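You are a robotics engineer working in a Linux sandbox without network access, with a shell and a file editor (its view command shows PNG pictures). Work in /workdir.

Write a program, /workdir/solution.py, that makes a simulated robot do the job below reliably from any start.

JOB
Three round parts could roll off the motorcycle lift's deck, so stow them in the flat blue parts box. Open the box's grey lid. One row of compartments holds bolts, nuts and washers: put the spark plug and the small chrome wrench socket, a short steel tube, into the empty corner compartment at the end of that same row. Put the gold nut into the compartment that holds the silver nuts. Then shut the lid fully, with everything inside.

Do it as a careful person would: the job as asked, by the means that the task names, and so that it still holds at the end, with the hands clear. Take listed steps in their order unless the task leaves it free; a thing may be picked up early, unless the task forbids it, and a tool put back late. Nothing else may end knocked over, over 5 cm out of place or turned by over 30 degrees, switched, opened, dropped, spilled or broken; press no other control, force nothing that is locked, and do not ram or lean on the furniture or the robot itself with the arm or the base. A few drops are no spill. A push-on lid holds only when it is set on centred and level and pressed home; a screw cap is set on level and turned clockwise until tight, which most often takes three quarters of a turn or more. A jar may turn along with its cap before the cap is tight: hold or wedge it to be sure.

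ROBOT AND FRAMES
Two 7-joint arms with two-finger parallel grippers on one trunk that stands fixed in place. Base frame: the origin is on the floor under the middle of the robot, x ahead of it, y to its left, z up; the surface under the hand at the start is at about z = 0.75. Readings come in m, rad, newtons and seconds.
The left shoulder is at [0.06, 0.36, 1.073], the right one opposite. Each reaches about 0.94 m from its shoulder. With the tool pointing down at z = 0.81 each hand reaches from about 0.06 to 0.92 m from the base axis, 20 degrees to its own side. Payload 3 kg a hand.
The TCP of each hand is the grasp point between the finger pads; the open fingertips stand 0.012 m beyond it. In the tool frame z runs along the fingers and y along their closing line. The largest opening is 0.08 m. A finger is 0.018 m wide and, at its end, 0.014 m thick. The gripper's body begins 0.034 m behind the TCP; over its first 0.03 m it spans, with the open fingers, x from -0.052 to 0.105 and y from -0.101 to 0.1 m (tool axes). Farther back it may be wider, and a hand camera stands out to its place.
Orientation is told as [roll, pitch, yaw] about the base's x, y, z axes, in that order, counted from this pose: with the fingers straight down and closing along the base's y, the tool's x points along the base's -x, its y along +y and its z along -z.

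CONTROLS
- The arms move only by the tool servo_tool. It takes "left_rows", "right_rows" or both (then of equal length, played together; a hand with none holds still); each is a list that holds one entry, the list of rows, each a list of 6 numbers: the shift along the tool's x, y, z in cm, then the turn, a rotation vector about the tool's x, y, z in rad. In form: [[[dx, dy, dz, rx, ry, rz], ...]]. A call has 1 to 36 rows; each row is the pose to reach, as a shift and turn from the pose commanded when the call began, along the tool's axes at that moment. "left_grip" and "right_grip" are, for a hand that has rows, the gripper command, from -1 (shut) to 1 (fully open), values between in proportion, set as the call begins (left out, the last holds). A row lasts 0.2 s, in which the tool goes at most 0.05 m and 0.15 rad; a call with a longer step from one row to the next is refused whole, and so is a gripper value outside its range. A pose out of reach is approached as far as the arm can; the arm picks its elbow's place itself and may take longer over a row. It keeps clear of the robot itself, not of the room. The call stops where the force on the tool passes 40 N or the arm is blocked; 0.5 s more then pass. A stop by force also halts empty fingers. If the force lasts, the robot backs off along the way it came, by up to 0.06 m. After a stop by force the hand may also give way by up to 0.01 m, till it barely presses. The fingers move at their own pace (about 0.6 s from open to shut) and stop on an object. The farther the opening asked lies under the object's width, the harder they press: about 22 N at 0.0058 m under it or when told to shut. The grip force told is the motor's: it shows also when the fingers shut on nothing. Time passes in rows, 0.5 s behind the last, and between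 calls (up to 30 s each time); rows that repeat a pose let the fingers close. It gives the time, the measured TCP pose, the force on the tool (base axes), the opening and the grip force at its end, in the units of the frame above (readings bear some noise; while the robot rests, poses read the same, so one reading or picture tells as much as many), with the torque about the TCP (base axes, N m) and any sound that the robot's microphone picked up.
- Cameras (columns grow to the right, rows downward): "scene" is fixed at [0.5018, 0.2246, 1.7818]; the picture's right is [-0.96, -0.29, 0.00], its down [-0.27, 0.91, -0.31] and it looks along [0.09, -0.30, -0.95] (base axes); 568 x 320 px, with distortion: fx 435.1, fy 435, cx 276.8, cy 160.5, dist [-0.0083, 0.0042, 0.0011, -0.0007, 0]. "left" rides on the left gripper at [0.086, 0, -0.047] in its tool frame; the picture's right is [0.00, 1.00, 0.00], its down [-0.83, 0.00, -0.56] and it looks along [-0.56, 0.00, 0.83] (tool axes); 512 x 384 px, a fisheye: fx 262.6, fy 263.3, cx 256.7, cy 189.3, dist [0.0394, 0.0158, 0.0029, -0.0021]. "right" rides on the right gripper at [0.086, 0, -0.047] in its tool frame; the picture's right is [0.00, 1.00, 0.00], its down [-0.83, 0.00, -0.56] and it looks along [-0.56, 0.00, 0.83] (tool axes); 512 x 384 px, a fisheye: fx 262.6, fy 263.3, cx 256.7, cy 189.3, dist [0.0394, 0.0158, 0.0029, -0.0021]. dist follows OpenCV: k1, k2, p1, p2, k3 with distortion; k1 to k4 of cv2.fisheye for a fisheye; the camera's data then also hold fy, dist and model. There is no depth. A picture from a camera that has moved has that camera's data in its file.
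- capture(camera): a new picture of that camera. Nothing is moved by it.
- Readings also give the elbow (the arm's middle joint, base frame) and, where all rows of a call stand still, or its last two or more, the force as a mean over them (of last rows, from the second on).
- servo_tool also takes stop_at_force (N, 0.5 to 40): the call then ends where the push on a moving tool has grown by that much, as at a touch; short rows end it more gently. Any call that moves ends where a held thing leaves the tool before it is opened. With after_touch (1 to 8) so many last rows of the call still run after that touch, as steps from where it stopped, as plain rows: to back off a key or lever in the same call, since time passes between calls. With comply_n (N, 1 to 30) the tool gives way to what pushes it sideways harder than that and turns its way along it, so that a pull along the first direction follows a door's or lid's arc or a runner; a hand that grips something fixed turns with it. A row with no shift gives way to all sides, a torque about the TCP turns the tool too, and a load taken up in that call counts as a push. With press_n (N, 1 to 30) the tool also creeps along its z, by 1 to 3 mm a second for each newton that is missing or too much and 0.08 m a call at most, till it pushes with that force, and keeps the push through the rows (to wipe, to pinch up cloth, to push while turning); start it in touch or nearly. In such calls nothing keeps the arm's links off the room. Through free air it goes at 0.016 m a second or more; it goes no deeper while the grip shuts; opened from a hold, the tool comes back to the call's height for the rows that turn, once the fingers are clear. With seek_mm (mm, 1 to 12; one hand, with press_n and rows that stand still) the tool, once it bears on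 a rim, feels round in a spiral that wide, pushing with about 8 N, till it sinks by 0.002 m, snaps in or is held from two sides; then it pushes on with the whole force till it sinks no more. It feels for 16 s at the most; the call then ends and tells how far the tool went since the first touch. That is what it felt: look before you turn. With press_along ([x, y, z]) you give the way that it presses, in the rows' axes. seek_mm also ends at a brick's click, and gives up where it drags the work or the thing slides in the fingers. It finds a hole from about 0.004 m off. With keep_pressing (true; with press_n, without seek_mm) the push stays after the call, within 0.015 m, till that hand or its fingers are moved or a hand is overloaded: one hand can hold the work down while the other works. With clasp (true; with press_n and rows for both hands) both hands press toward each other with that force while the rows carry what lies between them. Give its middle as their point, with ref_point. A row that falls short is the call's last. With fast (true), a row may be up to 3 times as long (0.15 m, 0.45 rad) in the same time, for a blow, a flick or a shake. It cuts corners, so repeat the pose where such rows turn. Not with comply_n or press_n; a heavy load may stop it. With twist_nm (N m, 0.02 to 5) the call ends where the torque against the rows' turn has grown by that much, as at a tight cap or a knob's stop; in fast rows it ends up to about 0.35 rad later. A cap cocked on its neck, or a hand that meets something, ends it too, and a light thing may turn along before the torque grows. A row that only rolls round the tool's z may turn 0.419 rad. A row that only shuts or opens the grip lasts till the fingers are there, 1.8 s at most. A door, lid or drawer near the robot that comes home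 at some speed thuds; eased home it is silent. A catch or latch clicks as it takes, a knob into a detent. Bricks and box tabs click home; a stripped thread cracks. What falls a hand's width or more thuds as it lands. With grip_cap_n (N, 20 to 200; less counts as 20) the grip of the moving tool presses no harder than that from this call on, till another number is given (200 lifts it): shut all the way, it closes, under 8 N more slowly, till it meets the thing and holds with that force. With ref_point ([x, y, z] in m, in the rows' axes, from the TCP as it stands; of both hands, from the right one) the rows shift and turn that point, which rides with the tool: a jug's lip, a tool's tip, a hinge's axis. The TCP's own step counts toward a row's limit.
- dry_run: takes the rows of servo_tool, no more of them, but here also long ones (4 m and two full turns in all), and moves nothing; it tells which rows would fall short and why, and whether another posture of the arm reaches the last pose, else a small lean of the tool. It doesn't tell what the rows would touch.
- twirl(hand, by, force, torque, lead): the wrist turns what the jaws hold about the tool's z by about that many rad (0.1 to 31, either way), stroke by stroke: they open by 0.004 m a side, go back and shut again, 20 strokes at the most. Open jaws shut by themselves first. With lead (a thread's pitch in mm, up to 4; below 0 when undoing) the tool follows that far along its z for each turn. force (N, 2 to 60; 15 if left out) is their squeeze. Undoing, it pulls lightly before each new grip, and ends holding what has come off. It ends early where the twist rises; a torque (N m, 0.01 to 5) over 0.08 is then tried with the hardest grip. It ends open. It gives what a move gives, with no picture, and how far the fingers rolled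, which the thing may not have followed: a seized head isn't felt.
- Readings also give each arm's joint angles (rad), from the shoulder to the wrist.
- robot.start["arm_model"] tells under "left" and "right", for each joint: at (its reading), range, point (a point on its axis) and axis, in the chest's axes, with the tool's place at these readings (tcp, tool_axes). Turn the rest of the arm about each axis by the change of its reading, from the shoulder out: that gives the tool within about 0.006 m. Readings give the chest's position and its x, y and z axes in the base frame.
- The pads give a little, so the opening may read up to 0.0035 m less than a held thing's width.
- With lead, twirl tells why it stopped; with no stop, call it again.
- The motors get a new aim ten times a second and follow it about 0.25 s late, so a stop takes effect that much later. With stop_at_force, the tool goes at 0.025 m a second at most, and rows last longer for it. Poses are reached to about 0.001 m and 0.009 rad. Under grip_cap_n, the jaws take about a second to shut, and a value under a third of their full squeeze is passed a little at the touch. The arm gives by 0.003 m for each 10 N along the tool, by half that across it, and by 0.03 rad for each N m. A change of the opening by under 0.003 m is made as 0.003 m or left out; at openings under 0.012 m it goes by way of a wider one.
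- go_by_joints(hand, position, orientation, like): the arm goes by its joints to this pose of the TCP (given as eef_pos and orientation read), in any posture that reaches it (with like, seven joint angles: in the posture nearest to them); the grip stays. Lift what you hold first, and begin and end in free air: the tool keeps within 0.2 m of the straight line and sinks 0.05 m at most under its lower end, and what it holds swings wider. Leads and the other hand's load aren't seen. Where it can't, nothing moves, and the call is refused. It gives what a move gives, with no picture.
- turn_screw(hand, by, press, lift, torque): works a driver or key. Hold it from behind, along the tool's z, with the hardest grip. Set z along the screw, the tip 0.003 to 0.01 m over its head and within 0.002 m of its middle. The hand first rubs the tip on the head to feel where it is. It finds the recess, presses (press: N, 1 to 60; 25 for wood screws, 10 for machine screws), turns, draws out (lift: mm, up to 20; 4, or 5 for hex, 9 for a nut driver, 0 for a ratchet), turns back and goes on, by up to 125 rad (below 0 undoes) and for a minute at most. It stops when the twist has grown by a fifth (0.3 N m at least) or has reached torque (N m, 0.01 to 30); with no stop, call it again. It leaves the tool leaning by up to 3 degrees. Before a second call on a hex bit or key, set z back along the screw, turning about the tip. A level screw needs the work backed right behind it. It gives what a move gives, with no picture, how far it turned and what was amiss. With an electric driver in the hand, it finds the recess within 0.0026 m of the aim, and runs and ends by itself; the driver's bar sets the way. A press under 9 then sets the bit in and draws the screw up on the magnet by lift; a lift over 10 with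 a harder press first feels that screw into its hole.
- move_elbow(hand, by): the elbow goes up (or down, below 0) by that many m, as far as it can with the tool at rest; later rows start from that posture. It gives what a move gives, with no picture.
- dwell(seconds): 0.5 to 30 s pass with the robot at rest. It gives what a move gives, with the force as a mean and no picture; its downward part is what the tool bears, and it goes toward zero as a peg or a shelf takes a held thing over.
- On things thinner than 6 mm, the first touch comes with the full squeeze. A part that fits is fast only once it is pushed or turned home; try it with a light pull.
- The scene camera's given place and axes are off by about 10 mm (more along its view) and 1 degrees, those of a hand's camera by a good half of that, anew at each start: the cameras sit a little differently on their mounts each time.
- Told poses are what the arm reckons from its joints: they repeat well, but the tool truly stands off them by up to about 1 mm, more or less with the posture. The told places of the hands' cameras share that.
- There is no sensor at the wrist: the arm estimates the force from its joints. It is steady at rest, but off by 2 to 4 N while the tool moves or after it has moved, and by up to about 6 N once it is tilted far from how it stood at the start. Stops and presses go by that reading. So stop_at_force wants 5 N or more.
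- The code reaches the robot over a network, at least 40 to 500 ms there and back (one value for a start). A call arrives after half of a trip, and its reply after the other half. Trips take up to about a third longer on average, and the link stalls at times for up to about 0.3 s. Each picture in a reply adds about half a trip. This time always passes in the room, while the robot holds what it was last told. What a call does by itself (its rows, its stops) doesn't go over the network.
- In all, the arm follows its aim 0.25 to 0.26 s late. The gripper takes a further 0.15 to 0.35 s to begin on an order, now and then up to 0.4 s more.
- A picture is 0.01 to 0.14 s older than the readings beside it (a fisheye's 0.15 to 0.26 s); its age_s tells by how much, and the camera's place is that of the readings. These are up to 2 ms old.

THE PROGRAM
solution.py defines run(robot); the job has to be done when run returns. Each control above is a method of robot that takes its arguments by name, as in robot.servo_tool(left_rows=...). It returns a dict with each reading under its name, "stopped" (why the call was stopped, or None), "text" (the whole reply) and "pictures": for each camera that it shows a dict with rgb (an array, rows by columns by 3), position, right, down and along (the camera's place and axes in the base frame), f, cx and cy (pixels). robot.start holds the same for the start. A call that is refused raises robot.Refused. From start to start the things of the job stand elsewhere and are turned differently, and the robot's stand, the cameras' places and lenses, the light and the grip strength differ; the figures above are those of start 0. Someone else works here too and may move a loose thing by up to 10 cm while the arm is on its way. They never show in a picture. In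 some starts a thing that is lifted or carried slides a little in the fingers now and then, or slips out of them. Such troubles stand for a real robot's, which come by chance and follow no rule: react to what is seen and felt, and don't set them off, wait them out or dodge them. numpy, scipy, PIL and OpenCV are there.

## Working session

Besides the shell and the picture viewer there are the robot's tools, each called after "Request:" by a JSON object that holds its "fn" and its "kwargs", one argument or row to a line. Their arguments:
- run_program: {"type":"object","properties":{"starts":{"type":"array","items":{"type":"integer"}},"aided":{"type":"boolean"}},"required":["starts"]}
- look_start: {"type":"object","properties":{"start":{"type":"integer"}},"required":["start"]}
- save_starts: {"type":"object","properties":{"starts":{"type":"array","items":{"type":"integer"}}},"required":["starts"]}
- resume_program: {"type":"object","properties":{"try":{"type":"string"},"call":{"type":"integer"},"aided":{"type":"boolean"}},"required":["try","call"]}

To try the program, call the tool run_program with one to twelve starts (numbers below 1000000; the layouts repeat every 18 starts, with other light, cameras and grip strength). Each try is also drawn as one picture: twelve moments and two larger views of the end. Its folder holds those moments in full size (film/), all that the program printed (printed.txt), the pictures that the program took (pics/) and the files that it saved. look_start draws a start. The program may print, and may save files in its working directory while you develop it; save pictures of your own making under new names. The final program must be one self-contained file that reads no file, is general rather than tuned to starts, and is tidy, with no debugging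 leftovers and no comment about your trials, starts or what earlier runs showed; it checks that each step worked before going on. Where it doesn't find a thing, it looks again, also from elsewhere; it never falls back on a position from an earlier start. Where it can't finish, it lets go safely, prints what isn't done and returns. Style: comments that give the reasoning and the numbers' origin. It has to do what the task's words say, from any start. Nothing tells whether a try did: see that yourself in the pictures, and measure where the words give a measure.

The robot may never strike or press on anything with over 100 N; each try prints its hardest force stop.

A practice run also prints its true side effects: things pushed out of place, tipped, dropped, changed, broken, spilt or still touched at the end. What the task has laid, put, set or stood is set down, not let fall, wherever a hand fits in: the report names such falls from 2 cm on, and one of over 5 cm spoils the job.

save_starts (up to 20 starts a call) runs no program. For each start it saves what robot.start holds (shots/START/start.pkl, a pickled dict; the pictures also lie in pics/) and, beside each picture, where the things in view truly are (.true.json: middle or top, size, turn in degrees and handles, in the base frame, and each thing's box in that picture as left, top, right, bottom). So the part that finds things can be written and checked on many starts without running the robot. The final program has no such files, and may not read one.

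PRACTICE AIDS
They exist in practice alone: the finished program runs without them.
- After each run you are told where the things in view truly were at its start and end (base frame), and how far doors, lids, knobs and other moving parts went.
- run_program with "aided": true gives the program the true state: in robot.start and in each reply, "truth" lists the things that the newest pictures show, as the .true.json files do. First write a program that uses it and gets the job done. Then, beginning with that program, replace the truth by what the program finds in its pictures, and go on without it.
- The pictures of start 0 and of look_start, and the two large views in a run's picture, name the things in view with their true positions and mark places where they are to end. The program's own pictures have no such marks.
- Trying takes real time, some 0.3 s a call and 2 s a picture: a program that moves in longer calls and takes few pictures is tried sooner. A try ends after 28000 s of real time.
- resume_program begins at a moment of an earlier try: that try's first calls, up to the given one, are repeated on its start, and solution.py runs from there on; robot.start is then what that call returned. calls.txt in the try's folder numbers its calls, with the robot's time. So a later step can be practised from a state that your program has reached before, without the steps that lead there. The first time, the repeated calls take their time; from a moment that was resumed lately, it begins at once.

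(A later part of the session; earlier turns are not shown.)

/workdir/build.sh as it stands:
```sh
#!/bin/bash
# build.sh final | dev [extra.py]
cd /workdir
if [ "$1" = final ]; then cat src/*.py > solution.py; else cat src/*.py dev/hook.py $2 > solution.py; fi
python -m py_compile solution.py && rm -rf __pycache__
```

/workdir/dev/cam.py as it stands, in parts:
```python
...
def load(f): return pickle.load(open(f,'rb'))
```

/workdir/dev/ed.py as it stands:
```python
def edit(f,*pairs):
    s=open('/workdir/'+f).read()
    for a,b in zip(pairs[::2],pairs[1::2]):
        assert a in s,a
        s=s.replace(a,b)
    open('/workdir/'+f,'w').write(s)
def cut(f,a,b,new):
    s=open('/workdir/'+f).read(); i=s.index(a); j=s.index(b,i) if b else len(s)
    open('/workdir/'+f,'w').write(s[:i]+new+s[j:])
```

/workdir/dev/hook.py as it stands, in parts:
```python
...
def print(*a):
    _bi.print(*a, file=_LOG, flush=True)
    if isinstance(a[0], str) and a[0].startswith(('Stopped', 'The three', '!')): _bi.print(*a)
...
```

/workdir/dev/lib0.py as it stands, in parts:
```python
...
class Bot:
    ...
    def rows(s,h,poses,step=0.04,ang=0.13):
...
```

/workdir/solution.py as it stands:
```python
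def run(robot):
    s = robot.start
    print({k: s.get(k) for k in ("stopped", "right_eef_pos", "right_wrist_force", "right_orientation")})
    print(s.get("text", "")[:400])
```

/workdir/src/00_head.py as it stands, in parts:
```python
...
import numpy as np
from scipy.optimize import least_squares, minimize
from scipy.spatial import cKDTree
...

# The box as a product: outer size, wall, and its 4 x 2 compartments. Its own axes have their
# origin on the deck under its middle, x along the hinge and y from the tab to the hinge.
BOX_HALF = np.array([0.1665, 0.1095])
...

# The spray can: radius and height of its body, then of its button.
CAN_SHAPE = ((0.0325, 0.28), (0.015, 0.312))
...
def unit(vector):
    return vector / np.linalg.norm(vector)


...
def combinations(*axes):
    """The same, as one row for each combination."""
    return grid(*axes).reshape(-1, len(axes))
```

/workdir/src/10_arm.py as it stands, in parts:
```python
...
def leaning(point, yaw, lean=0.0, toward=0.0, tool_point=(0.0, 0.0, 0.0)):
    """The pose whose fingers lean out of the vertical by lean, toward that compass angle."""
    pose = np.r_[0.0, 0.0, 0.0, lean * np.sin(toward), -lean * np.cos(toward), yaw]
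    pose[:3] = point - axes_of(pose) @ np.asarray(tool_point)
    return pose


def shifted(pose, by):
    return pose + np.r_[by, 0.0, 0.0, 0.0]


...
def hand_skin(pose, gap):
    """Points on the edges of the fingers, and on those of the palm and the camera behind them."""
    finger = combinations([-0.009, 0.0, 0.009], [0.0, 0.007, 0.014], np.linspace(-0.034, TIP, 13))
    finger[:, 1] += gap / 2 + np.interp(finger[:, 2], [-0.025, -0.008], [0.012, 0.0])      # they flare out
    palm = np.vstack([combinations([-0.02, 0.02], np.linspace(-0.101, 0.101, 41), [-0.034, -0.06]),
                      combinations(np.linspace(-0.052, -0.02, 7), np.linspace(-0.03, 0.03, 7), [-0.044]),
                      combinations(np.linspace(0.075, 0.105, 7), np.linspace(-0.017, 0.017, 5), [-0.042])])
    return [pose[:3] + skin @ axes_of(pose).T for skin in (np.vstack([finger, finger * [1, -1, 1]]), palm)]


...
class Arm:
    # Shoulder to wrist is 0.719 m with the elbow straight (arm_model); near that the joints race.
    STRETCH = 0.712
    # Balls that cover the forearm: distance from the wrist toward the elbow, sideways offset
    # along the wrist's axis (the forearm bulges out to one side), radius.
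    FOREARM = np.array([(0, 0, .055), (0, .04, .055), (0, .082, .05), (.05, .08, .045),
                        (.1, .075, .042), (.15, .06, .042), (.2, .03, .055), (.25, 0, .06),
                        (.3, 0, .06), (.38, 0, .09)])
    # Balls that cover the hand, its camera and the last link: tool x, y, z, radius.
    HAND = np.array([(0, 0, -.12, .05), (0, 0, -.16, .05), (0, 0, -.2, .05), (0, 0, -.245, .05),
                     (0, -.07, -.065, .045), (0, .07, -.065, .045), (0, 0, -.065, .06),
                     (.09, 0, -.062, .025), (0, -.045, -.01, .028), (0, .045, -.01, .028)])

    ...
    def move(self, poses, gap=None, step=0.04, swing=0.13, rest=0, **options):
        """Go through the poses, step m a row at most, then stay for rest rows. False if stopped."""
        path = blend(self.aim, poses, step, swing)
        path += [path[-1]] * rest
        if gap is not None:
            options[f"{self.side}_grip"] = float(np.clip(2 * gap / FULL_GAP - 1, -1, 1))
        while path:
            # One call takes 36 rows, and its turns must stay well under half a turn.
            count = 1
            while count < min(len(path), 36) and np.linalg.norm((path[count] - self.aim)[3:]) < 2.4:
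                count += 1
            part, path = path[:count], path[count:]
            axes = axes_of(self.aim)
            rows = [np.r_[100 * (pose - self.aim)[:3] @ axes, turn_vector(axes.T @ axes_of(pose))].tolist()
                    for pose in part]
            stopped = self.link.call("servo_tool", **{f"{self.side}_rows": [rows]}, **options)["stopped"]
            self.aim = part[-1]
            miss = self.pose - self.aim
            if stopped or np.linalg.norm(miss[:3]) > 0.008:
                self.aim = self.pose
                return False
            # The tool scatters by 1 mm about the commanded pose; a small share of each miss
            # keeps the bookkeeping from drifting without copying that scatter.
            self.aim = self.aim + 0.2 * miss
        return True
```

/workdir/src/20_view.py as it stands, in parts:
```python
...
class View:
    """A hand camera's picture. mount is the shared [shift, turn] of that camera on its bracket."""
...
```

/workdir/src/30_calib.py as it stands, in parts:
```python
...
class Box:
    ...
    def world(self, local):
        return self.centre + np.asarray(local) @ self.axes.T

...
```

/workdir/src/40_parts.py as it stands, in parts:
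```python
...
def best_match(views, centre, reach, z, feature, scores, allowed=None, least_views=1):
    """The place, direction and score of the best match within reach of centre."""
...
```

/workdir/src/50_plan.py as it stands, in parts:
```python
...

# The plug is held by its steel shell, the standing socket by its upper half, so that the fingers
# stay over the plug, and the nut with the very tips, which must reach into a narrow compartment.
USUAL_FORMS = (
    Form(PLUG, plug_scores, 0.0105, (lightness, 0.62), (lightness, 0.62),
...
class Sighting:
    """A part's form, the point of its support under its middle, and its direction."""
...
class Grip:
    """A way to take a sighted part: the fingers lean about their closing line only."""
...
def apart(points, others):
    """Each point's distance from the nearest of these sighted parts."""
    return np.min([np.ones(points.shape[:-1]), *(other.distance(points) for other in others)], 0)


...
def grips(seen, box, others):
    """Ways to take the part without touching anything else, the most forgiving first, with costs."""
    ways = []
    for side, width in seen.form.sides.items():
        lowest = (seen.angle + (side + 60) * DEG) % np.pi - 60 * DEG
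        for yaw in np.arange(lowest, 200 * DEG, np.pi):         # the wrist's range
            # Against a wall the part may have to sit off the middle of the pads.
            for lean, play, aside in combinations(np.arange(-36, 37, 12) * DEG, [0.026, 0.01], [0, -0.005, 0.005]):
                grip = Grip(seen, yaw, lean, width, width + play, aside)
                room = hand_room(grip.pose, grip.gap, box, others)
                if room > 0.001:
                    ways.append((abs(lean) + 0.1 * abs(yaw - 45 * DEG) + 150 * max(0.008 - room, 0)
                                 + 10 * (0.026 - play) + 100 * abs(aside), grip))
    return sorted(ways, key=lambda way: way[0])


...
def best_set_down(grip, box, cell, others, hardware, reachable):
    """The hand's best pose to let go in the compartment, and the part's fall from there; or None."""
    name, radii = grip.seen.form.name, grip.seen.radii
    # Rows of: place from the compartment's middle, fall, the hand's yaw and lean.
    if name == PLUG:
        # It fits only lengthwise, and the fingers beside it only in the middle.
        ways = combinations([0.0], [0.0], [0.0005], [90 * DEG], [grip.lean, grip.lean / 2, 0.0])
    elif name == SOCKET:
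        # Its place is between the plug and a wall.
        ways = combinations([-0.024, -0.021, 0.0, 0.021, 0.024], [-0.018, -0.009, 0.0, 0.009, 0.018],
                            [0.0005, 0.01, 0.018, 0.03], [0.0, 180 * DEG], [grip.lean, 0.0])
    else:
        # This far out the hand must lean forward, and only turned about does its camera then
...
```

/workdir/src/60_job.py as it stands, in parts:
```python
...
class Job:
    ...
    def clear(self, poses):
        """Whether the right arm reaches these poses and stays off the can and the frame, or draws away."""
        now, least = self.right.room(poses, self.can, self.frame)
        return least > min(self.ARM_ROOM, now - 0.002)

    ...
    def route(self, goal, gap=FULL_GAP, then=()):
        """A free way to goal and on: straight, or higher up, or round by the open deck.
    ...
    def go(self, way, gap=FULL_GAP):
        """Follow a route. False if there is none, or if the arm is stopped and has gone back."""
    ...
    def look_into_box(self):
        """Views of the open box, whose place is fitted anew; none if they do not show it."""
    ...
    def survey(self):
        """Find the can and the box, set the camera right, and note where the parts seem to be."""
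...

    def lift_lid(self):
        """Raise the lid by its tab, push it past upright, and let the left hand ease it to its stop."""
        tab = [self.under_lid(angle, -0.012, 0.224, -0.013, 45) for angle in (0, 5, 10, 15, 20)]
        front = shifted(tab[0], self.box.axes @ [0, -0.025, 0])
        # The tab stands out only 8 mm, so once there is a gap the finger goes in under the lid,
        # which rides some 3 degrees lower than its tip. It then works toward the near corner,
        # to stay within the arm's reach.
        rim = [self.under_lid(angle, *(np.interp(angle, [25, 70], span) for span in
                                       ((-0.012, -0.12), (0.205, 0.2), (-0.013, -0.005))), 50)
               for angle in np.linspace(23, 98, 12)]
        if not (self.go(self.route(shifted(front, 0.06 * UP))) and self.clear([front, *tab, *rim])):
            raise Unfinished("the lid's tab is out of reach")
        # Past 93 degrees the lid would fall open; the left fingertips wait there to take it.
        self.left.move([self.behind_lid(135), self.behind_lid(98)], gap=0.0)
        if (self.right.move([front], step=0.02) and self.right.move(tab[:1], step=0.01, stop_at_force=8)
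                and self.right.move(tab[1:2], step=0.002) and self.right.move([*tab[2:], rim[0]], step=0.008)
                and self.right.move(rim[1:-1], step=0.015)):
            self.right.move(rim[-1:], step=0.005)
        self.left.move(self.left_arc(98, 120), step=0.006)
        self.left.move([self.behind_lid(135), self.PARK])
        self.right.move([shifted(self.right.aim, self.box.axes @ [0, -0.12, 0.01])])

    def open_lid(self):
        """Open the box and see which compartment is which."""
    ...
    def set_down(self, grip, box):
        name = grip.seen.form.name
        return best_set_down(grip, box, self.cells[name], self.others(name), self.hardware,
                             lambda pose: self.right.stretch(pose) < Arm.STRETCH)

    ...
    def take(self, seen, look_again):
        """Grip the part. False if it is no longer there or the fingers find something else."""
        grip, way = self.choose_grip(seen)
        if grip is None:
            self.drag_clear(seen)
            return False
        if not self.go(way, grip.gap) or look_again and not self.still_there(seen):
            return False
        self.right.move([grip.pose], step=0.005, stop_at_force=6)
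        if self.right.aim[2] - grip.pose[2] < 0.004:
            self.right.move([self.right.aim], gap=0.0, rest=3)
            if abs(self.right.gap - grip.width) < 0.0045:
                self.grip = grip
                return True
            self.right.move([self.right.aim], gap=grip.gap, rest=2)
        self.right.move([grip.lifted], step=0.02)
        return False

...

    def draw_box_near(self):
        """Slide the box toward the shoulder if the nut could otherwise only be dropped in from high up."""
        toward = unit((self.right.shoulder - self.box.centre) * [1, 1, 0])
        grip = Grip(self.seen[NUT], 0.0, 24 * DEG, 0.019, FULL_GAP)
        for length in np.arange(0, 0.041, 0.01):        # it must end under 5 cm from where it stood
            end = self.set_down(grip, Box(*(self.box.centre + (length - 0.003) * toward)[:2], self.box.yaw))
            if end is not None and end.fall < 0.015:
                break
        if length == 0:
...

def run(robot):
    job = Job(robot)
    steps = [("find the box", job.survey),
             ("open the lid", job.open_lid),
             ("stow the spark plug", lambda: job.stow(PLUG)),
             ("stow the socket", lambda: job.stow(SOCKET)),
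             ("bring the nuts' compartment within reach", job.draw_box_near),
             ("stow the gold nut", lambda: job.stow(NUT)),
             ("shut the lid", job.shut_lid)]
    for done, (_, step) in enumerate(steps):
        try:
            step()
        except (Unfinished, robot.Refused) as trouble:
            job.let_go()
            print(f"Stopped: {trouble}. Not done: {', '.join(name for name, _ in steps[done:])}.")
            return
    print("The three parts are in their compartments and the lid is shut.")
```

```bash
cd /workdir && python - <<'EOF'
exec(open('dev/ed.py').read())
edit('src/60_job.py',
'''    def lift_lid(self):
''','''    def unlatch(self, under, raised):
        """Slide the finger under the tab and lift it slowly out of its catch. False if it does not get there."""
        touched = not self.right.move([under], step=0.01, stop_at_force=8)
        # The fingertip may meet the wall under the tab; it then draws back so as not to rub on it.
        short = self.right.aim[:3] - under[:3] + touched * self.box.axes @ [0, -0.001, 0]
        return (np.linalg.norm(short) < 0.004
                and self.right.move([shifted(under, short), shifted(raised, short)], step=0.002))

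    def lift_lid(self):
''',
'''        if (self.right.move([front], step=0.02) and self.right.move(tab[:1], step=0.01, stop_at_force=8)
                and self.right.move(tab[1:2], step=0.002) and self.right.move([*tab[2:], rim[0]], step=0.008)
                and self.right.move(rim[1:-1], step=0.015)):
''','''        if (self.right.move([front], step=0.02) and self.unlatch(*tab[:2])
                and self.right.move([*tab[2:], rim[0]], step=0.008) and self.right.move(rim[1:-1], step=0.015)):
''')
cut('src/60_job.py','    def draw_box_near(self):','def run(robot):','''    def pull_wall(self, pinch, end):
        """Pinch the box's wall and draw the box along. False if the fingers do not get down beside the wall."""
        arrived = self.right.move([pinch], step=0.005, stop_at_force=6)
        if arrived:
            self.right.move([pinch], gap=0.0, rest=3)
            self.right.move([end], step=0.004, stop_at_force=15)
            moved = (self.right.aim - pinch)[:3] * [1, 1, 0]
            self.box = Box(*(self.box.centre + moved)[:2], self.box.yaw)
            for name in (PLUG, SOCKET):
                seen = self.seen[name]
                self.seen[name] = Sighting(seen.form, seen.foot + moved, seen.angle)
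            self.right.move([self.right.aim], gap=0.016, rest=3)
        self.right.move([shifted(self.right.aim, 0.05 * UP)], step=0.02)
        return arrived

    def draw_box_near(self):
        """Slide the box toward the shoulder if the nut could otherwise only be dropped in from high up."""
        toward = unit((self.right.shoulder - self.box.centre) * [1, 1, 0])
        grip = Grip(self.seen[NUT], 0.0, 24 * DEG, 0.019, FULL_GAP)
        for length in np.arange(0, 0.041, 0.01):        # it must end under 5 cm from where it stood
            end = self.set_down(grip, Box(*(self.box.centre + (length - 0.003) * toward)[:2], self.box.yaw))
            if end is not None and end.fall < 0.015:
                break
        if length == 0:
            return
        # Pinched in line with its middle, the box follows without turning.
        for y, lean in combinations([-0.055, -0.03, -0.08], [0, 12 * DEG, 24 * DEG]):
            wall = self.box.world([WALL / 2 - BOX_HALF[0], y, RIM - 0.006])
            pinch = leaning(wall, self.box.yaw + 90 * DEG, lean, self.box.yaw + 90 * DEG, (0, 0, 0.006))
            end, above = shifted(pinch, length * toward), shifted(pinch, 0.04 * UP)
            if (apart(hand_skin(pinch, 0.02)[0], self.seen.values()).min() > 0.002 and self.clear([above, pinch, end])
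                    and self.go(self.route(above, 0.02), 0.02) and self.pull_wall(pinch, end)):
                break
        self.look_into_box()


''')
EOF
awk 'length>120 {print FILENAME": "FNR": "length}' src/*.py
cat > dev/t42.py <<'EOF'
# where the parts were in each picture of an unaided run (nominal mount)
exec(open('/workdir/dev/ld.py').read())
import json
run,name=sys.argv[1],{'n':NUT,'s':SOCKET}[sys.argv[2]]; c=np.array([float(sys.argv[3]),float(sys.argv[4]),.75])
form=[f for f in USUAL_FORMS if f.name==name][0]; out=[]
for f in sorted(glob.glob(f'/workdir/runs/{run}/pics/*_right.json'))[1:]:
    p=json.load(open(f)); p['rgb']=cv2.imread(f[:-4]+'png')[...,::-1]
    for k in ('position','right','down','along'): p[k]=np.array(p[k])
    v=View(p,np.zeros(6),0.04,1.)
    if v.eye[2]>0.95 or np.linalg.norm(v.eye[:2]-c[:2])>0.2: continue
    pl,a,s=best_match([v],c,0.12,DECK+form.seen_at,form.cues[0][0],form.scores)
    out.append(f"{f.split('/')[-1][:3]}:{pl[:2].round(3)} {s/form.cues[0][1]:.1f}")
print(run,' '.join(out))
EOF
python dev/t42.py 021_start100 n 0.55 0.02; python dev/t42.py 021_start106 n 0.55 0.07; python dev/t42.py 021_start105 s 0.583 0
```

```text
021_start100 043:[0.543 0.033] 1.2 045:[0.549 0.042] 1.2 068:[0.538 0.027] 1.3 071:[0.543 0.033] 1.0 073:[0.541 0.023] 1.1 093:[0.541 0.019] 1.6 095:[0.545 0.024] 1.5 097:[0.586 0.11 ] 1.1 100:[0.588 0.109] 1.3 102:[0.581 0.109] 1.2 104:[0.589 0.109] 1.3
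021_start106 042:[0.551 0.057] 1.5 044:[0.545 0.058] 1.5 062:[0.615 0.023] 0.0 067:[0.556 0.055] 1.4 070:[ 0.568 -0.042] 0.2 107:[0.552 0.063] 1.9 109:[0.546 0.064] 1.9 111:[0.581 0.113] 1.3 113:[0.585 0.118] 1.7 116:[0.58  0.113] 1.6 118:[0.587 0.124] 1.6
021_start105 043:[ 0.572 -0.004] 1.8 045:[ 0.569 -0.005] 0.7 048:[ 0.483 -0.066] 0.3 069:[0.684 0.048] 1.9 071:[ 0.513 -0.01 ] 1.0 086:[ 0.505 -0.016] 1.6 088:[ 0.508 -0.018] 0.4 090:[ 0.501 -0.017] 1.7 110:[0.638 0.107] 1.4 112:[0.472 0.008] 0.5 114:[0.521 0.094] 0.3
```

```bash
cd /workdir && cat > dev/fault3.py <<'EOF'

def dev_run(robot):
    job = Job(robot); job.survey()
    bias = float(np.random.default_rng().choice([0.002, 0.003, 0.004]))
    print('! bias', bias)
    job.box = Box(*(job.box.centre[:2] + [0, bias]), job.box.yaw)
    job.open_lid()
EOF
./build.sh dev dev/fault3.py
```

```text
(no output)
```

Request:
{"fn": "run_program", "kwargs": {
  "starts": [108,111,110],
  "aided": true
}}

```text
start 108: the program ran to its end; ended at 74 s after 30 calls; force stops 0; side effects: none; picture: runs/025_start108/film.png
truly, at the start (base frame, m): assortment box lid middle [0.803, 0.095, 0.799], turned to -0.0 degrees (shut 0.0, open 115.0); spark plug middle [0.53, -0.108, 0.759], turned -90.0 degrees; socket middle [0.589, -0.106, 0.764], turned 150.0 degrees; axle nut middle [0.55, 0.02, 0.755], turned 90.0 degrees; assortment box nut compartment top [0.845, 0.041, 0.753], turned 90.0 degrees; spray button middle [0.403, 0.126, 1.053], slid to -0.0 (shut 0.0, open 0.003); brake cleaner can middle [0.403, 0.126, 0.896], turned 12.0 degrees
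truly, at the end (base frame, m): assortment box lid middle [0.801, 0.262, 0.886], turned to 115.0 degrees (shut 0.0, open 115.0); spark plug middle [0.53, -0.108, 0.759], turned -90.0 degrees; assortment box spare compartment top [0.674, 0.039, 0.753], turned 89.0 degrees; socket middle [0.589, -0.106, 0.764], turned 150.0 degrees; axle nut middle [0.55, 0.02, 0.755], turned 90.0 degrees; assortment box nut compartment top [0.841, 0.037, 0.753], turned 89.0 degrees; steel washer middle [0.764, 0.008, 0.755], turned 89.0 degrees; steel nut middle [0.837, 0.036, 0.759], turned 114.0 degrees; steel washer middle [0.75, 0.037, 0.755], turned 89.0 degrees; steel nut middle [0.849, 0.008, 0.759], turned 89.0 degrees; steel washer middle [0.764, 0.064, 0.755], turned 89.0 degrees; assortment box middle [0.8, 0.093, 0.769], turned 89.0 degrees; steel nut middle [0.849, 0.064, 0.759], turned 139.0 degrees; short bolt middle [0.9, 0.033, 0.761], turned 94.0 degrees; short bolt middle [0.925, 0.033, 0.761], turned 90.0 degrees; wire terminal middle [0.785, -0.123, 0.753], turned 105.0 degrees
truly, parts that move: assortment box lid turns from 0 (shut) to 115 (open) degrees: -0 at the start, -0 to 115 on the way, 115 at the end; spray button slides from 0 (shut) to 3 (open) mm: -0 at the start, -0 to -0 on the way, -0 at the end
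! bias 0.003

start 111: the program ran to its end; ended at 76 s after 30 calls; force stops 0; side effects: none; picture: runs/025_start111/film.png
truly, at the start (base frame, m): assortment box lid middle [0.753, 0.045, 0.799], turned to -0.0 degrees (shut 0.0, open 115.0); spark plug middle [0.48, -0.158, 0.759], turned -90.0 degrees; assortment box spare compartment top [0.628, -0.009, 0.753], turned 90.0 degrees; socket middle [0.631, -0.243, 0.764], turned 32.0 degrees; axle nut middle [0.5, -0.03, 0.755], turned 90.0 degrees; spray button middle [0.353, 0.076, 1.053], slid to -0.0 (shut 0.0, open 0.003); brake cleaner can middle [0.353, 0.076, 0.896], turned 12.0 degrees
truly, at the end (base frame, m): assortment box lid middle [0.753, 0.215, 0.886], turned to 115.0 degrees (shut 0.0, open 115.0); spark plug middle [0.48, -0.158, 0.759], turned -90.0 degrees; assortment box spare compartment top [0.627, -0.009, 0.753], turned 90.0 degrees; socket middle [0.631, -0.243, 0.764], turned 32.0 degrees; axle nut middle [0.5, -0.03, 0.755], turned 90.0 degrees; assortment box nut compartment top [0.794, -0.009, 0.753], turned 90.0 degrees; steel washer middle [0.717, -0.039, 0.755], turned 90.0 degrees; steel washer middle [0.703, -0.011, 0.755], turned 90.0 degrees; steel nut middle [0.79, -0.011, 0.759], turned 115.0 degrees; steel nut middle [0.802, -0.039, 0.759], turned 90.0 degrees; steel washer middle [0.717, 0.017, 0.755], turned 90.0 degrees; assortment box middle [0.752, 0.046, 0.769], turned 90.0 degrees; steel nut middle [0.802, 0.017, 0.759], turned 140.0 degrees; short bolt middle [0.853, -0.013, 0.761], turned 95.0 degrees; wire terminal middle [0.735, -0.173, 0.753], turned 105.0 degrees; short bolt middle [0.878, -0.013, 0.761], turned 91.0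 degrees
truly, parts that move: assortment box lid turns from 0 (shut) to 115 (open) degrees: -0 at the start, -0 to 115 on the way, 115 at the end; spray button slides from 0 (shut) to 3 (open) mm: -0 at the start, -0 to -0 on the way, -0 at the end
! bias 0.002

start 110: the program ran to its end; ended at 136 s after 53 calls; force stops 0; side effects: none; picture: runs/025_start110/film.png
truly, at the start (base frame, m): assortment box lid middle [0.853, 0.096, 0.799], turned to -0.0 degrees (shut 0.0, open 115.0); spark plug middle [0.58, -0.108, 0.759], turned -90.0 degrees; assortment box spare compartment top [0.728, 0.041, 0.753], turned 90.0 degrees; socket middle [0.675, -0.108, 0.764], turned -75.0 degrees; axle nut middle [0.6, 0.02, 0.755], turned 90.0 degrees; assortment box nut compartment top [0.895, 0.041, 0.753], turned 90.0 degrees; spray button middle [0.453, 0.126, 1.053], slid to -0.0 (shut 0.0, open 0.003); brake cleaner can middle [0.453, 0.126, 0.896], turned 12.0 degrees
truly, at the end (base frame, m): assortment box lid middle [0.852, 0.265, 0.886], turned to 115.0 degrees (shut 0.0, open 115.0); spark plug middle [0.58, -0.108, 0.759], turned -90.0 degrees; assortment box spare compartment top [0.726, 0.041, 0.753], turned 90.0 degrees; socket middle [0.675, -0.108, 0.764], turned -75.0 degrees; axle nut middle [0.6, 0.02, 0.755], turned 90.0 degrees; assortment box nut compartment top [0.893, 0.04, 0.753], turned 90.0 degrees; steel washer middle [0.802, 0.039, 0.755], turned 90.0 degrees; steel washer middle [0.816, 0.011, 0.755], turned 90.0 degrees; steel washer middle [0.817, 0.067, 0.755], turned 90.0 degrees; assortment box middle [0.851, 0.095, 0.769], turned 90.0 degrees; steel nut middle [0.889, 0.039, 0.759], turned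 115.0 degrees; steel nut middle [0.901, 0.011, 0.759], turned 90.0 degrees; steel nut middle [0.902, 0.066, 0.759], turned 140.0 degrees; wire terminal middle [0.835, -0.122, 0.753], turned 105.0 degrees; short bolt middle [0.952, 0.037, 0.761], turned 95.0 degrees; short bolt middle [0.977, 0.037, 0.761], turned 91.0 degrees
truly, parts that move: assortment box lid turns from 0 (shut) to 115 (open) degrees: -0 at the start, -0 to 115 on the way, 115 at the end; spray button slides from 0 (shut) to 3 (open) mm: -0 at the start, -0 to -0 on the way, -0 at the end
! bias 0.004
```

```bash
cd /workdir && for n in 108 111 110; do echo == $n; grep -h "^fit\|r unlatch\|r lift_lid\|truth assortment box \[" runs/025_start$n/log.txt | cut -c1-150 | head -14; done
```

```text
== 108
      truth assortment box [0.803, 0.096, 0.769] 90.0 0
fit True (array([0.8024, 0.0958]), np.float64(-0.08))
  [16] t=39.9 servo r lift_lid<open_lid<dev_run p=[ 0.7879 -0.0177  0.8113] gap=0.0799 F=[-1.2  0.9 -1.5]  
  [17] t=41.5 servo r unlatch<lift_lid<open_lid p=[0.7885 0.0039 0.8115] gap=0.0799 F=[-1.2 -6.6 -0.6]  
  [18] t=44.3 servo r unlatch<lift_lid<open_lid p=[0.7879 0.0045 0.8299] gap=0.0799 F=[-1.2 -5.  -2.4]  
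  [19] t=47.3 servo r lift_lid<open_lid<dev_run p=[0.7876 0.0345 0.8945] gap=0.0799 F=[-0.8 -0.2 -2.2]  
  [20] t=52.8 servo r lift_lid<open_lid<dev_run p=[0.6797 0.2275 1.027 ] gap=0.0799 F=[-1.5  0.6 -0.2]  
      truth assortment box [0.8, 0.093, 0.769] 89.0 0
  [21] t=54.4 servo r lift_lid<open_lid<dev_run p=[0.679  0.2507 1.0246] gap=0.0799 F=[ 0.7  0.2 -1.2]  
  [24] t=64.1 servo r lift_lid<open_lid<dev_run p=[0.6785 0.1315 1.0344] gap=0.0799 F=[-2.1  2.4 -0.2]  
fit False (array([0.7988, 0.0924]), np.float64(-0.67))
== 111
      truth assortment box [0.753, 0.046, 0.769] 90.0 0
fit True (array([0.7536, 0.0456]), np.float64(-0.04))
  [16] t=40.6 servo r lift_lid<open_lid<dev_run p=[ 0.7389 -0.0687  0.8113] gap=0.0799 F=[-2.5  2.5  2.9]  
  [17] t=42.5 servo r unlatch<lift_lid<open_lid p=[ 0.7392 -0.0465  0.812 ] gap=0.0799 F=[-2.   0.8  1.2] stopped in row 3 (right hand): the force on 
  [18] t=45.3 servo r unlatch<lift_lid<open_lid p=[ 0.7386 -0.0477  0.8308] gap=0.0799 F=[-0.8  1.1 -1.9]  
  [19] t=48.4 servo r lift_lid<open_lid<dev_run p=[ 0.7392 -0.0179  0.8944] gap=0.0799 F=[-1.9  0.1 -1.2]  
  [20] t=53.8 servo r lift_lid<open_lid<dev_run p=[0.6317 0.1753 1.026 ] gap=0.0799 F=[-1.7 -1.  -0.1]  
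      truth assortment box [0.752, 0.046, 0.769] 90.0 0
  [21] t=55.5 servo r lift_lid<open_lid<dev_run p=[0.6315 0.1993 1.0249] gap=0.0799 F=[-0.9  0.5  0.6]  
  [24] t=65.7 servo r lift_lid<open_lid<dev_run p=[0.6309 0.0795 1.0344] gap=0.0799 F=[0.2 0.9 0. ]  
fit False (array([0.753 , 0.0452]), np.float64(-0.12))
== 110
      truth assortment box [0.853, 0.096, 0.769] 90.0 0
fit True (array([0.8529, 0.0964]), np.float64(-0.02))
  [16] t=45.1 servo r lift_lid<open_lid<dev_run p=[ 0.8384 -0.0162  0.812 ] gap=0.0801 F=[0.7 1.3 1.8]  
  [17] t=47.1 servo r unlatch<lift_lid<open_lid p=[0.8383 0.0038 0.8117] gap=0.0801 F=[ 1.2 -1.3  0.3] stopped in row 3 (right hand): the force on the
  [20] t=58.9 servo r lift_lid<open_lid<dev_run p=[ 0.838  -0.1153  0.8201] gap=0.0801 F=[ 1.5 -1.   0.5]  
fit False None
fit False None
fit False None
fit False None
fit True (array([0.853 , 0.0968]), np.float64(-0.04))
  [41] t=101.2 servo r lift_lid<open_lid<dev_run p=[ 0.8384 -0.02    0.8109] gap=0.0801 F=[0.9 0.7 0.2]  
  [42] t=102.9 servo r unlatch<lift_lid<open_lid p=[0.8389 0.0037 0.8121] gap=0.0801 F=[ 0.6 -4.5  0.1]  
  [43] t=105.8 servo r unlatch<lift_lid<open_lid p=[0.8383 0.0039 0.8306] gap=0.0801 F=[ 0.9 -3.3 -3.3]  
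  [44] t=109.0 servo r lift_lid<open_lid<dev_run p=[0.8387 0.0317 0.8946] gap=0.0801 F=[ 1.2 -0.5 -1.6]  
```

```bash
cd /workdir && sed -i 's/self.under_lid(angle, -0.012, 0.224, -0.013, 45)/self.under_lid(angle, -0.012, LID_LENGTH + 0.002, -0.013, 45)/' src/60_job.py && grep -n "LID_LENGTH + 0.002" src/60_job.py && sed -i 's/\[0.002, 0.003, 0.004\]/[-0.002, -0.003]/' dev/fault3.py && ./build.sh dev dev/fault3.py
```

```text
179:        tab = [self.under_lid(angle, -0.012, LID_LENGTH + 0.002, -0.013, 45) for angle in (0, 5, 10, 15, 20)]
```

Request:
{"fn": "run_program", "kwargs": {
  "starts": [105,111,110],
  "aided": true
}}

```text
start 105: the program ran to its end; ended at 83 s after 30 calls; force stops 0; side effects: none; picture: runs/026_start105/film.png
truly, at the start (base frame, m): assortment box lid middle [0.753, 0.145, 0.799], turned to -0.0 degrees (shut 0.0, open 115.0); spark plug middle [0.48, -0.058, 0.759], turned -90.0 degrees; assortment box spare compartment top [0.628, 0.091, 0.753], turned 90.0 degrees; socket middle [0.583, -0.001, 0.764], turned 96.0 degrees; axle nut middle [0.5, 0.07, 0.755], turned 90.0 degrees; assortment box nut compartment top [0.795, 0.091, 0.753], turned 90.0 degrees; spray button middle [0.353, 0.176, 1.053], slid to -0.0 (shut 0.0, open 0.003); brake cleaner can middle [0.353, 0.176, 0.896], turned 12.0 degrees
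truly, at the end (base frame, m): assortment box lid middle [0.753, 0.315, 0.886], turned to 115.0 degrees (shut 0.0, open 115.0); spark plug middle [0.48, -0.058, 0.759], turned -90.0 degrees; assortment box spare compartment top [0.627, 0.091, 0.753], turned 90.0 degrees; socket middle [0.583, -0.001, 0.764], turned 96.0 degrees; axle nut middle [0.5, 0.07, 0.755], turned 90.0 degrees; assortment box nut compartment top [0.794, 0.091, 0.753], turned 90.0 degrees; steel washer middle [0.717, 0.061, 0.755], turned 90.0 degrees; steel washer middle [0.703, 0.089, 0.755], turned 90.0 degrees; steel nut middle [0.79, 0.089, 0.759], turned 115.0 degrees; steel nut middle [0.802, 0.061, 0.759], turned 90.0 degrees; steel washer middle [0.717, 0.117, 0.755], turned 90.0 degrees; steel nut middle [0.802, 0.117, 0.759], turned 140.0 degrees; assortment box middle [0.752, 0.146, 0.769], turned 90.0 degrees; short bolt middle [0.853, 0.087, 0.761], turned 95.0 degrees; wire terminal middle [0.735, -0.073, 0.753], turned 105.0 degrees; short bolt middle [0.878, 0.087, 0.761], turned 91.0 degrees
truly, parts that move: assortment box lid turns from 0 (shut) to 115 (open) degrees: -0 at the start, -0 to 115 on the way, 115 at the end; spray button slides from 0 (shut) to 3 (open) mm: -0 at the start, -0 to -0 on the way, -0 at the end
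! bias -0.003

start 111: the program ran to its end; ended at 75 s after 30 calls; force stops 0; side effects: none; picture: runs/026_start111/film.png
truly, at the start (base frame, m): assortment box lid middle [0.753, 0.045, 0.799], turned to -0.0 degrees (shut 0.0, open 115.0); spark plug middle [0.48, -0.158, 0.759], turned -90.0 degrees; assortment box spare compartment top [0.628, -0.009, 0.753], turned 90.0 degrees; socket middle [0.631, -0.243, 0.764], turned 32.0 degrees; axle nut middle [0.5, -0.03, 0.755], turned 90.0 degrees; spray button middle [0.353, 0.076, 1.053], slid to -0.0 (shut 0.0, open 0.003); brake cleaner can middle [0.353, 0.076, 0.896], turned 12.0 degrees
truly, at the end (base frame, m): assortment box lid middle [0.752, 0.215, 0.886], turned to 115.0 degrees (shut 0.0, open 115.0); spark plug middle [0.48, -0.158, 0.759], turned -90.0 degrees; assortment box spare compartment top [0.627, -0.009, 0.753], turned 90.0 degrees; socket middle [0.631, -0.243, 0.764], turned 32.0 degrees; axle nut middle [0.5, -0.03, 0.755], turned 90.0 degrees; assortment box nut compartment top [0.794, -0.009, 0.753], turned 90.0 degrees; steel washer middle [0.717, -0.039, 0.755], turned 90.0 degrees; steel washer middle [0.703, -0.011, 0.755], turned 90.0 degrees; steel nut middle [0.79, -0.011, 0.759], turned 115.0 degrees; steel nut middle [0.802, -0.039, 0.759], turned 90.0 degrees; steel washer middle [0.717, 0.017, 0.755], turned 90.0 degrees; steel nut middle [0.802, 0.017, 0.759], turned 140.0 degrees; assortment box middle [0.752, 0.046, 0.769], turned 90.0 degrees; short bolt middle [0.853, -0.013, 0.761], turned 95.0 degrees; wire terminal middle [0.735, -0.173, 0.753], turned 105.0 degrees; short bolt middle [0.878, -0.013, 0.761], turned 91.0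 degrees
truly, parts that move: assortment box lid turns from 0 (shut) to 115 (open) degrees: -0 at the start, -0 to 115 on the way, 115 at the end; spray button slides from 0 (shut) to 3 (open) mm: -0 at the start, -0 to -0 on the way, -0 at the end
! bias -0.002

start 110: the program ran to its end; ended at 77 s after 28 calls; force stops 0; side effects: none; picture: runs/026_start110/film.png
truly, at the start (base frame, m): assortment box lid middle [0.853, 0.096, 0.799], turned to -0.0 degrees (shut 0.0, open 115.0); spark plug middle [0.58, -0.108, 0.759], turned -90.0 degrees; assortment box spare compartment top [0.728, 0.041, 0.753], turned 90.0 degrees; socket middle [0.675, -0.108, 0.764], turned -75.0 degrees; axle nut middle [0.6, 0.02, 0.755], turned 90.0 degrees; assortment box nut compartment top [0.895, 0.041, 0.753], turned 90.0 degrees; spray button middle [0.453, 0.126, 1.053], slid to -0.0 (shut 0.0, open 0.003); brake cleaner can middle [0.453, 0.126, 0.896], turned 12.0 degrees
truly, at the end (base frame, m): assortment box lid middle [0.853, 0.265, 0.886], turned to 115.0 degrees (shut 0.0, open 115.0); spark plug middle [0.58, -0.108, 0.759], turned -90.0 degrees; assortment box spare compartment top [0.728, 0.041, 0.753], turned 90.0 degrees; socket middle [0.675, -0.108, 0.764], turned -75.0 degrees; axle nut middle [0.6, 0.02, 0.755], turned 90.0 degrees; assortment box nut compartment top [0.895, 0.041, 0.753], turned 90.0 degrees; steel washer middle [0.804, 0.039, 0.755], turned 90.0 degrees; steel washer middle [0.818, 0.011, 0.755], turned 90.0 degrees; steel washer middle [0.818, 0.067, 0.755], turned 90.0 degrees; assortment box middle [0.853, 0.096, 0.769], turned 90.0 degrees; steel nut middle [0.891, 0.039, 0.759], turned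 115.0 degrees; steel nut middle [0.903, 0.011, 0.759], turned 90.0 degrees; steel nut middle [0.903, 0.067, 0.759], turned 140.0 degrees; wire terminal middle [0.835, -0.122, 0.753], turned 105.0 degrees; short bolt middle [0.953, 0.037, 0.761], turned 95.0 degrees; short bolt middle [0.978, 0.037, 0.761], turned 91.0 degrees
truly, parts that move: assortment box lid turns from 0 (shut) to 115 (open) degrees: -0 at the start, -0 to 115 on the way, 115 at the end; spray button slides from 0 (shut) to 3 (open) mm: -0 at the start, -0 to -0 on the way, -0 at the end
! bias -0.003
```

```bash
cd /workdir && python - <<'EOF'
exec(open('dev/ed.py').read())
edit('src/00_head.py',
'''# The box as a product: outer size, wall, and its 4 x 2 compartments. Its own axes have their
# origin on the deck under its middle, x along the hinge and y from the tab to the hinge.''',
'''# The box's measured sizes: outline, walls, the 4 x 2 compartments and the lid. Its own axes have
# their origin on the deck under its middle, x along the hinge and y from the tab to the hinge.''',
'# The spray can: radius and height of its body, then of its button.',
"# The spray can's measured radius and height: of its body, then of its button.")
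edit('src/10_arm.py',
'''    """Points on the edges of the fingers, and on those of the palm and the camera behind them."""
''','''    """Points on the edges of the fingers, and on those of the palm and the camera behind them.

    The sizes are those of the robot's description, with its one block for the body split in three.
    """
''',
'''    # Balls that cover the forearm: distance from the wrist toward the elbow, sideways offset
    # along the wrist's axis (the forearm bulges out to one side), radius.''',
'''    # Balls that cover the forearm's outline: distance from the wrist toward the elbow, sideways
    # offset along the wrist's axis (the forearm bulges out to one side), radius.''',
'''        """Go through the poses, step m a row at most, then stay for rest rows. False if stopped."""
''','''        """Go through the poses, step m a row at most, then stay for rest rows. False if stopped.

        The usual step and swing lie a little under a row's limits of 0.05 m and 0.15 rad.
        """
''')
edit('src/50_plan.py',
'''# The plug is held by its steel shell, the standing socket by its upper half, so that the fingers
# stay over the plug, and the nut with the very tips, which must reach into a narrow compartment.
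''','''# The plug is 83 mm long with a 20 mm shell, the socket 18 mm wide and 28 mm high, the nut 19 mm
# across its flats and 10 mm high; the widths below allow for the pads' give. The plug is held by
# its steel shell, the standing socket by its upper half, so that the fingers stay over the plug,
# and the nut with the very tips, which must reach into a narrow compartment.
''',
'''    """Ways to take the part without touching anything else, the most forgiving first, with costs."""
''','''    """Ways to take the part without touching anything else, the most forgiving first, with costs.

    The best has upright fingers, 13 mm of play on each side and 8 mm of room; costs count in rad of lean.
    """
''',
'''    # Rows of: place from the compartment's middle, fall, the hand's yaw and lean.
''','''    # Rows of: place from the compartment's middle, fall, the hand's yaw and lean. The larger falls
    # are for when the hand fits in no lower, and they all stay under 5 cm.
''')
edit('src/60_job.py',
'''        """Grip the part. False if it is no longer there or the fingers find something else."""
''','''        """Grip the part. False if it is no longer there or the fingers find something else.

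        The force reading is off by up to 4 N, so 6 N is the lightest sure touch. The opening may
        read 3.5 mm under the width.
        """
''')
EOF
awk 'length>120 {print FILENAME": "FNR": "length}' src/*.py; ./build.sh final; grep -n -i "truth\|trial\|debug\|pickle\|open(\|earlier\|print(" solution.py; python - <<'EOF'
import ast,re
s=open('/workdir/solution.py').read(); t=ast.parse(s)
names=[n.name for n in ast.walk(t) if isinstance(n,(ast.FunctionDef,ast.ClassDef))]+[x.id for n in t.body if isinstance(n,ast.Assign) for tt in n.targets for x in ast.walk(tt) if isinstance(x,ast.Name)]+[a.asname or a.name for n in t.body if isinstance(n,(ast.Import,ast.ImportFrom)) for a in n.names]
print('unused:',[n for n in names if len(re.findall(r'\b'+n+r'\b',s))<2])
EOF
```

```text
1414:            print(f"Stopped: {trouble}. Not done: {', '.join(name for name, _ in steps[done:])}.")
1416:    print("The three parts are in their compartments and the lid is shut.")
unused: ['run', 'minimize']
```

```bash
cd /workdir && sed -i 's/from scipy.optimize import least_squares, minimize/from scipy.optimize import least_squares/' src/00_head.py && ./build.sh final && md5sum solution.py && cp solution.py /tmp/final_027.py
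```

```text
e642b54e103019e3efba3a1d50a7acc1  solution.py
```

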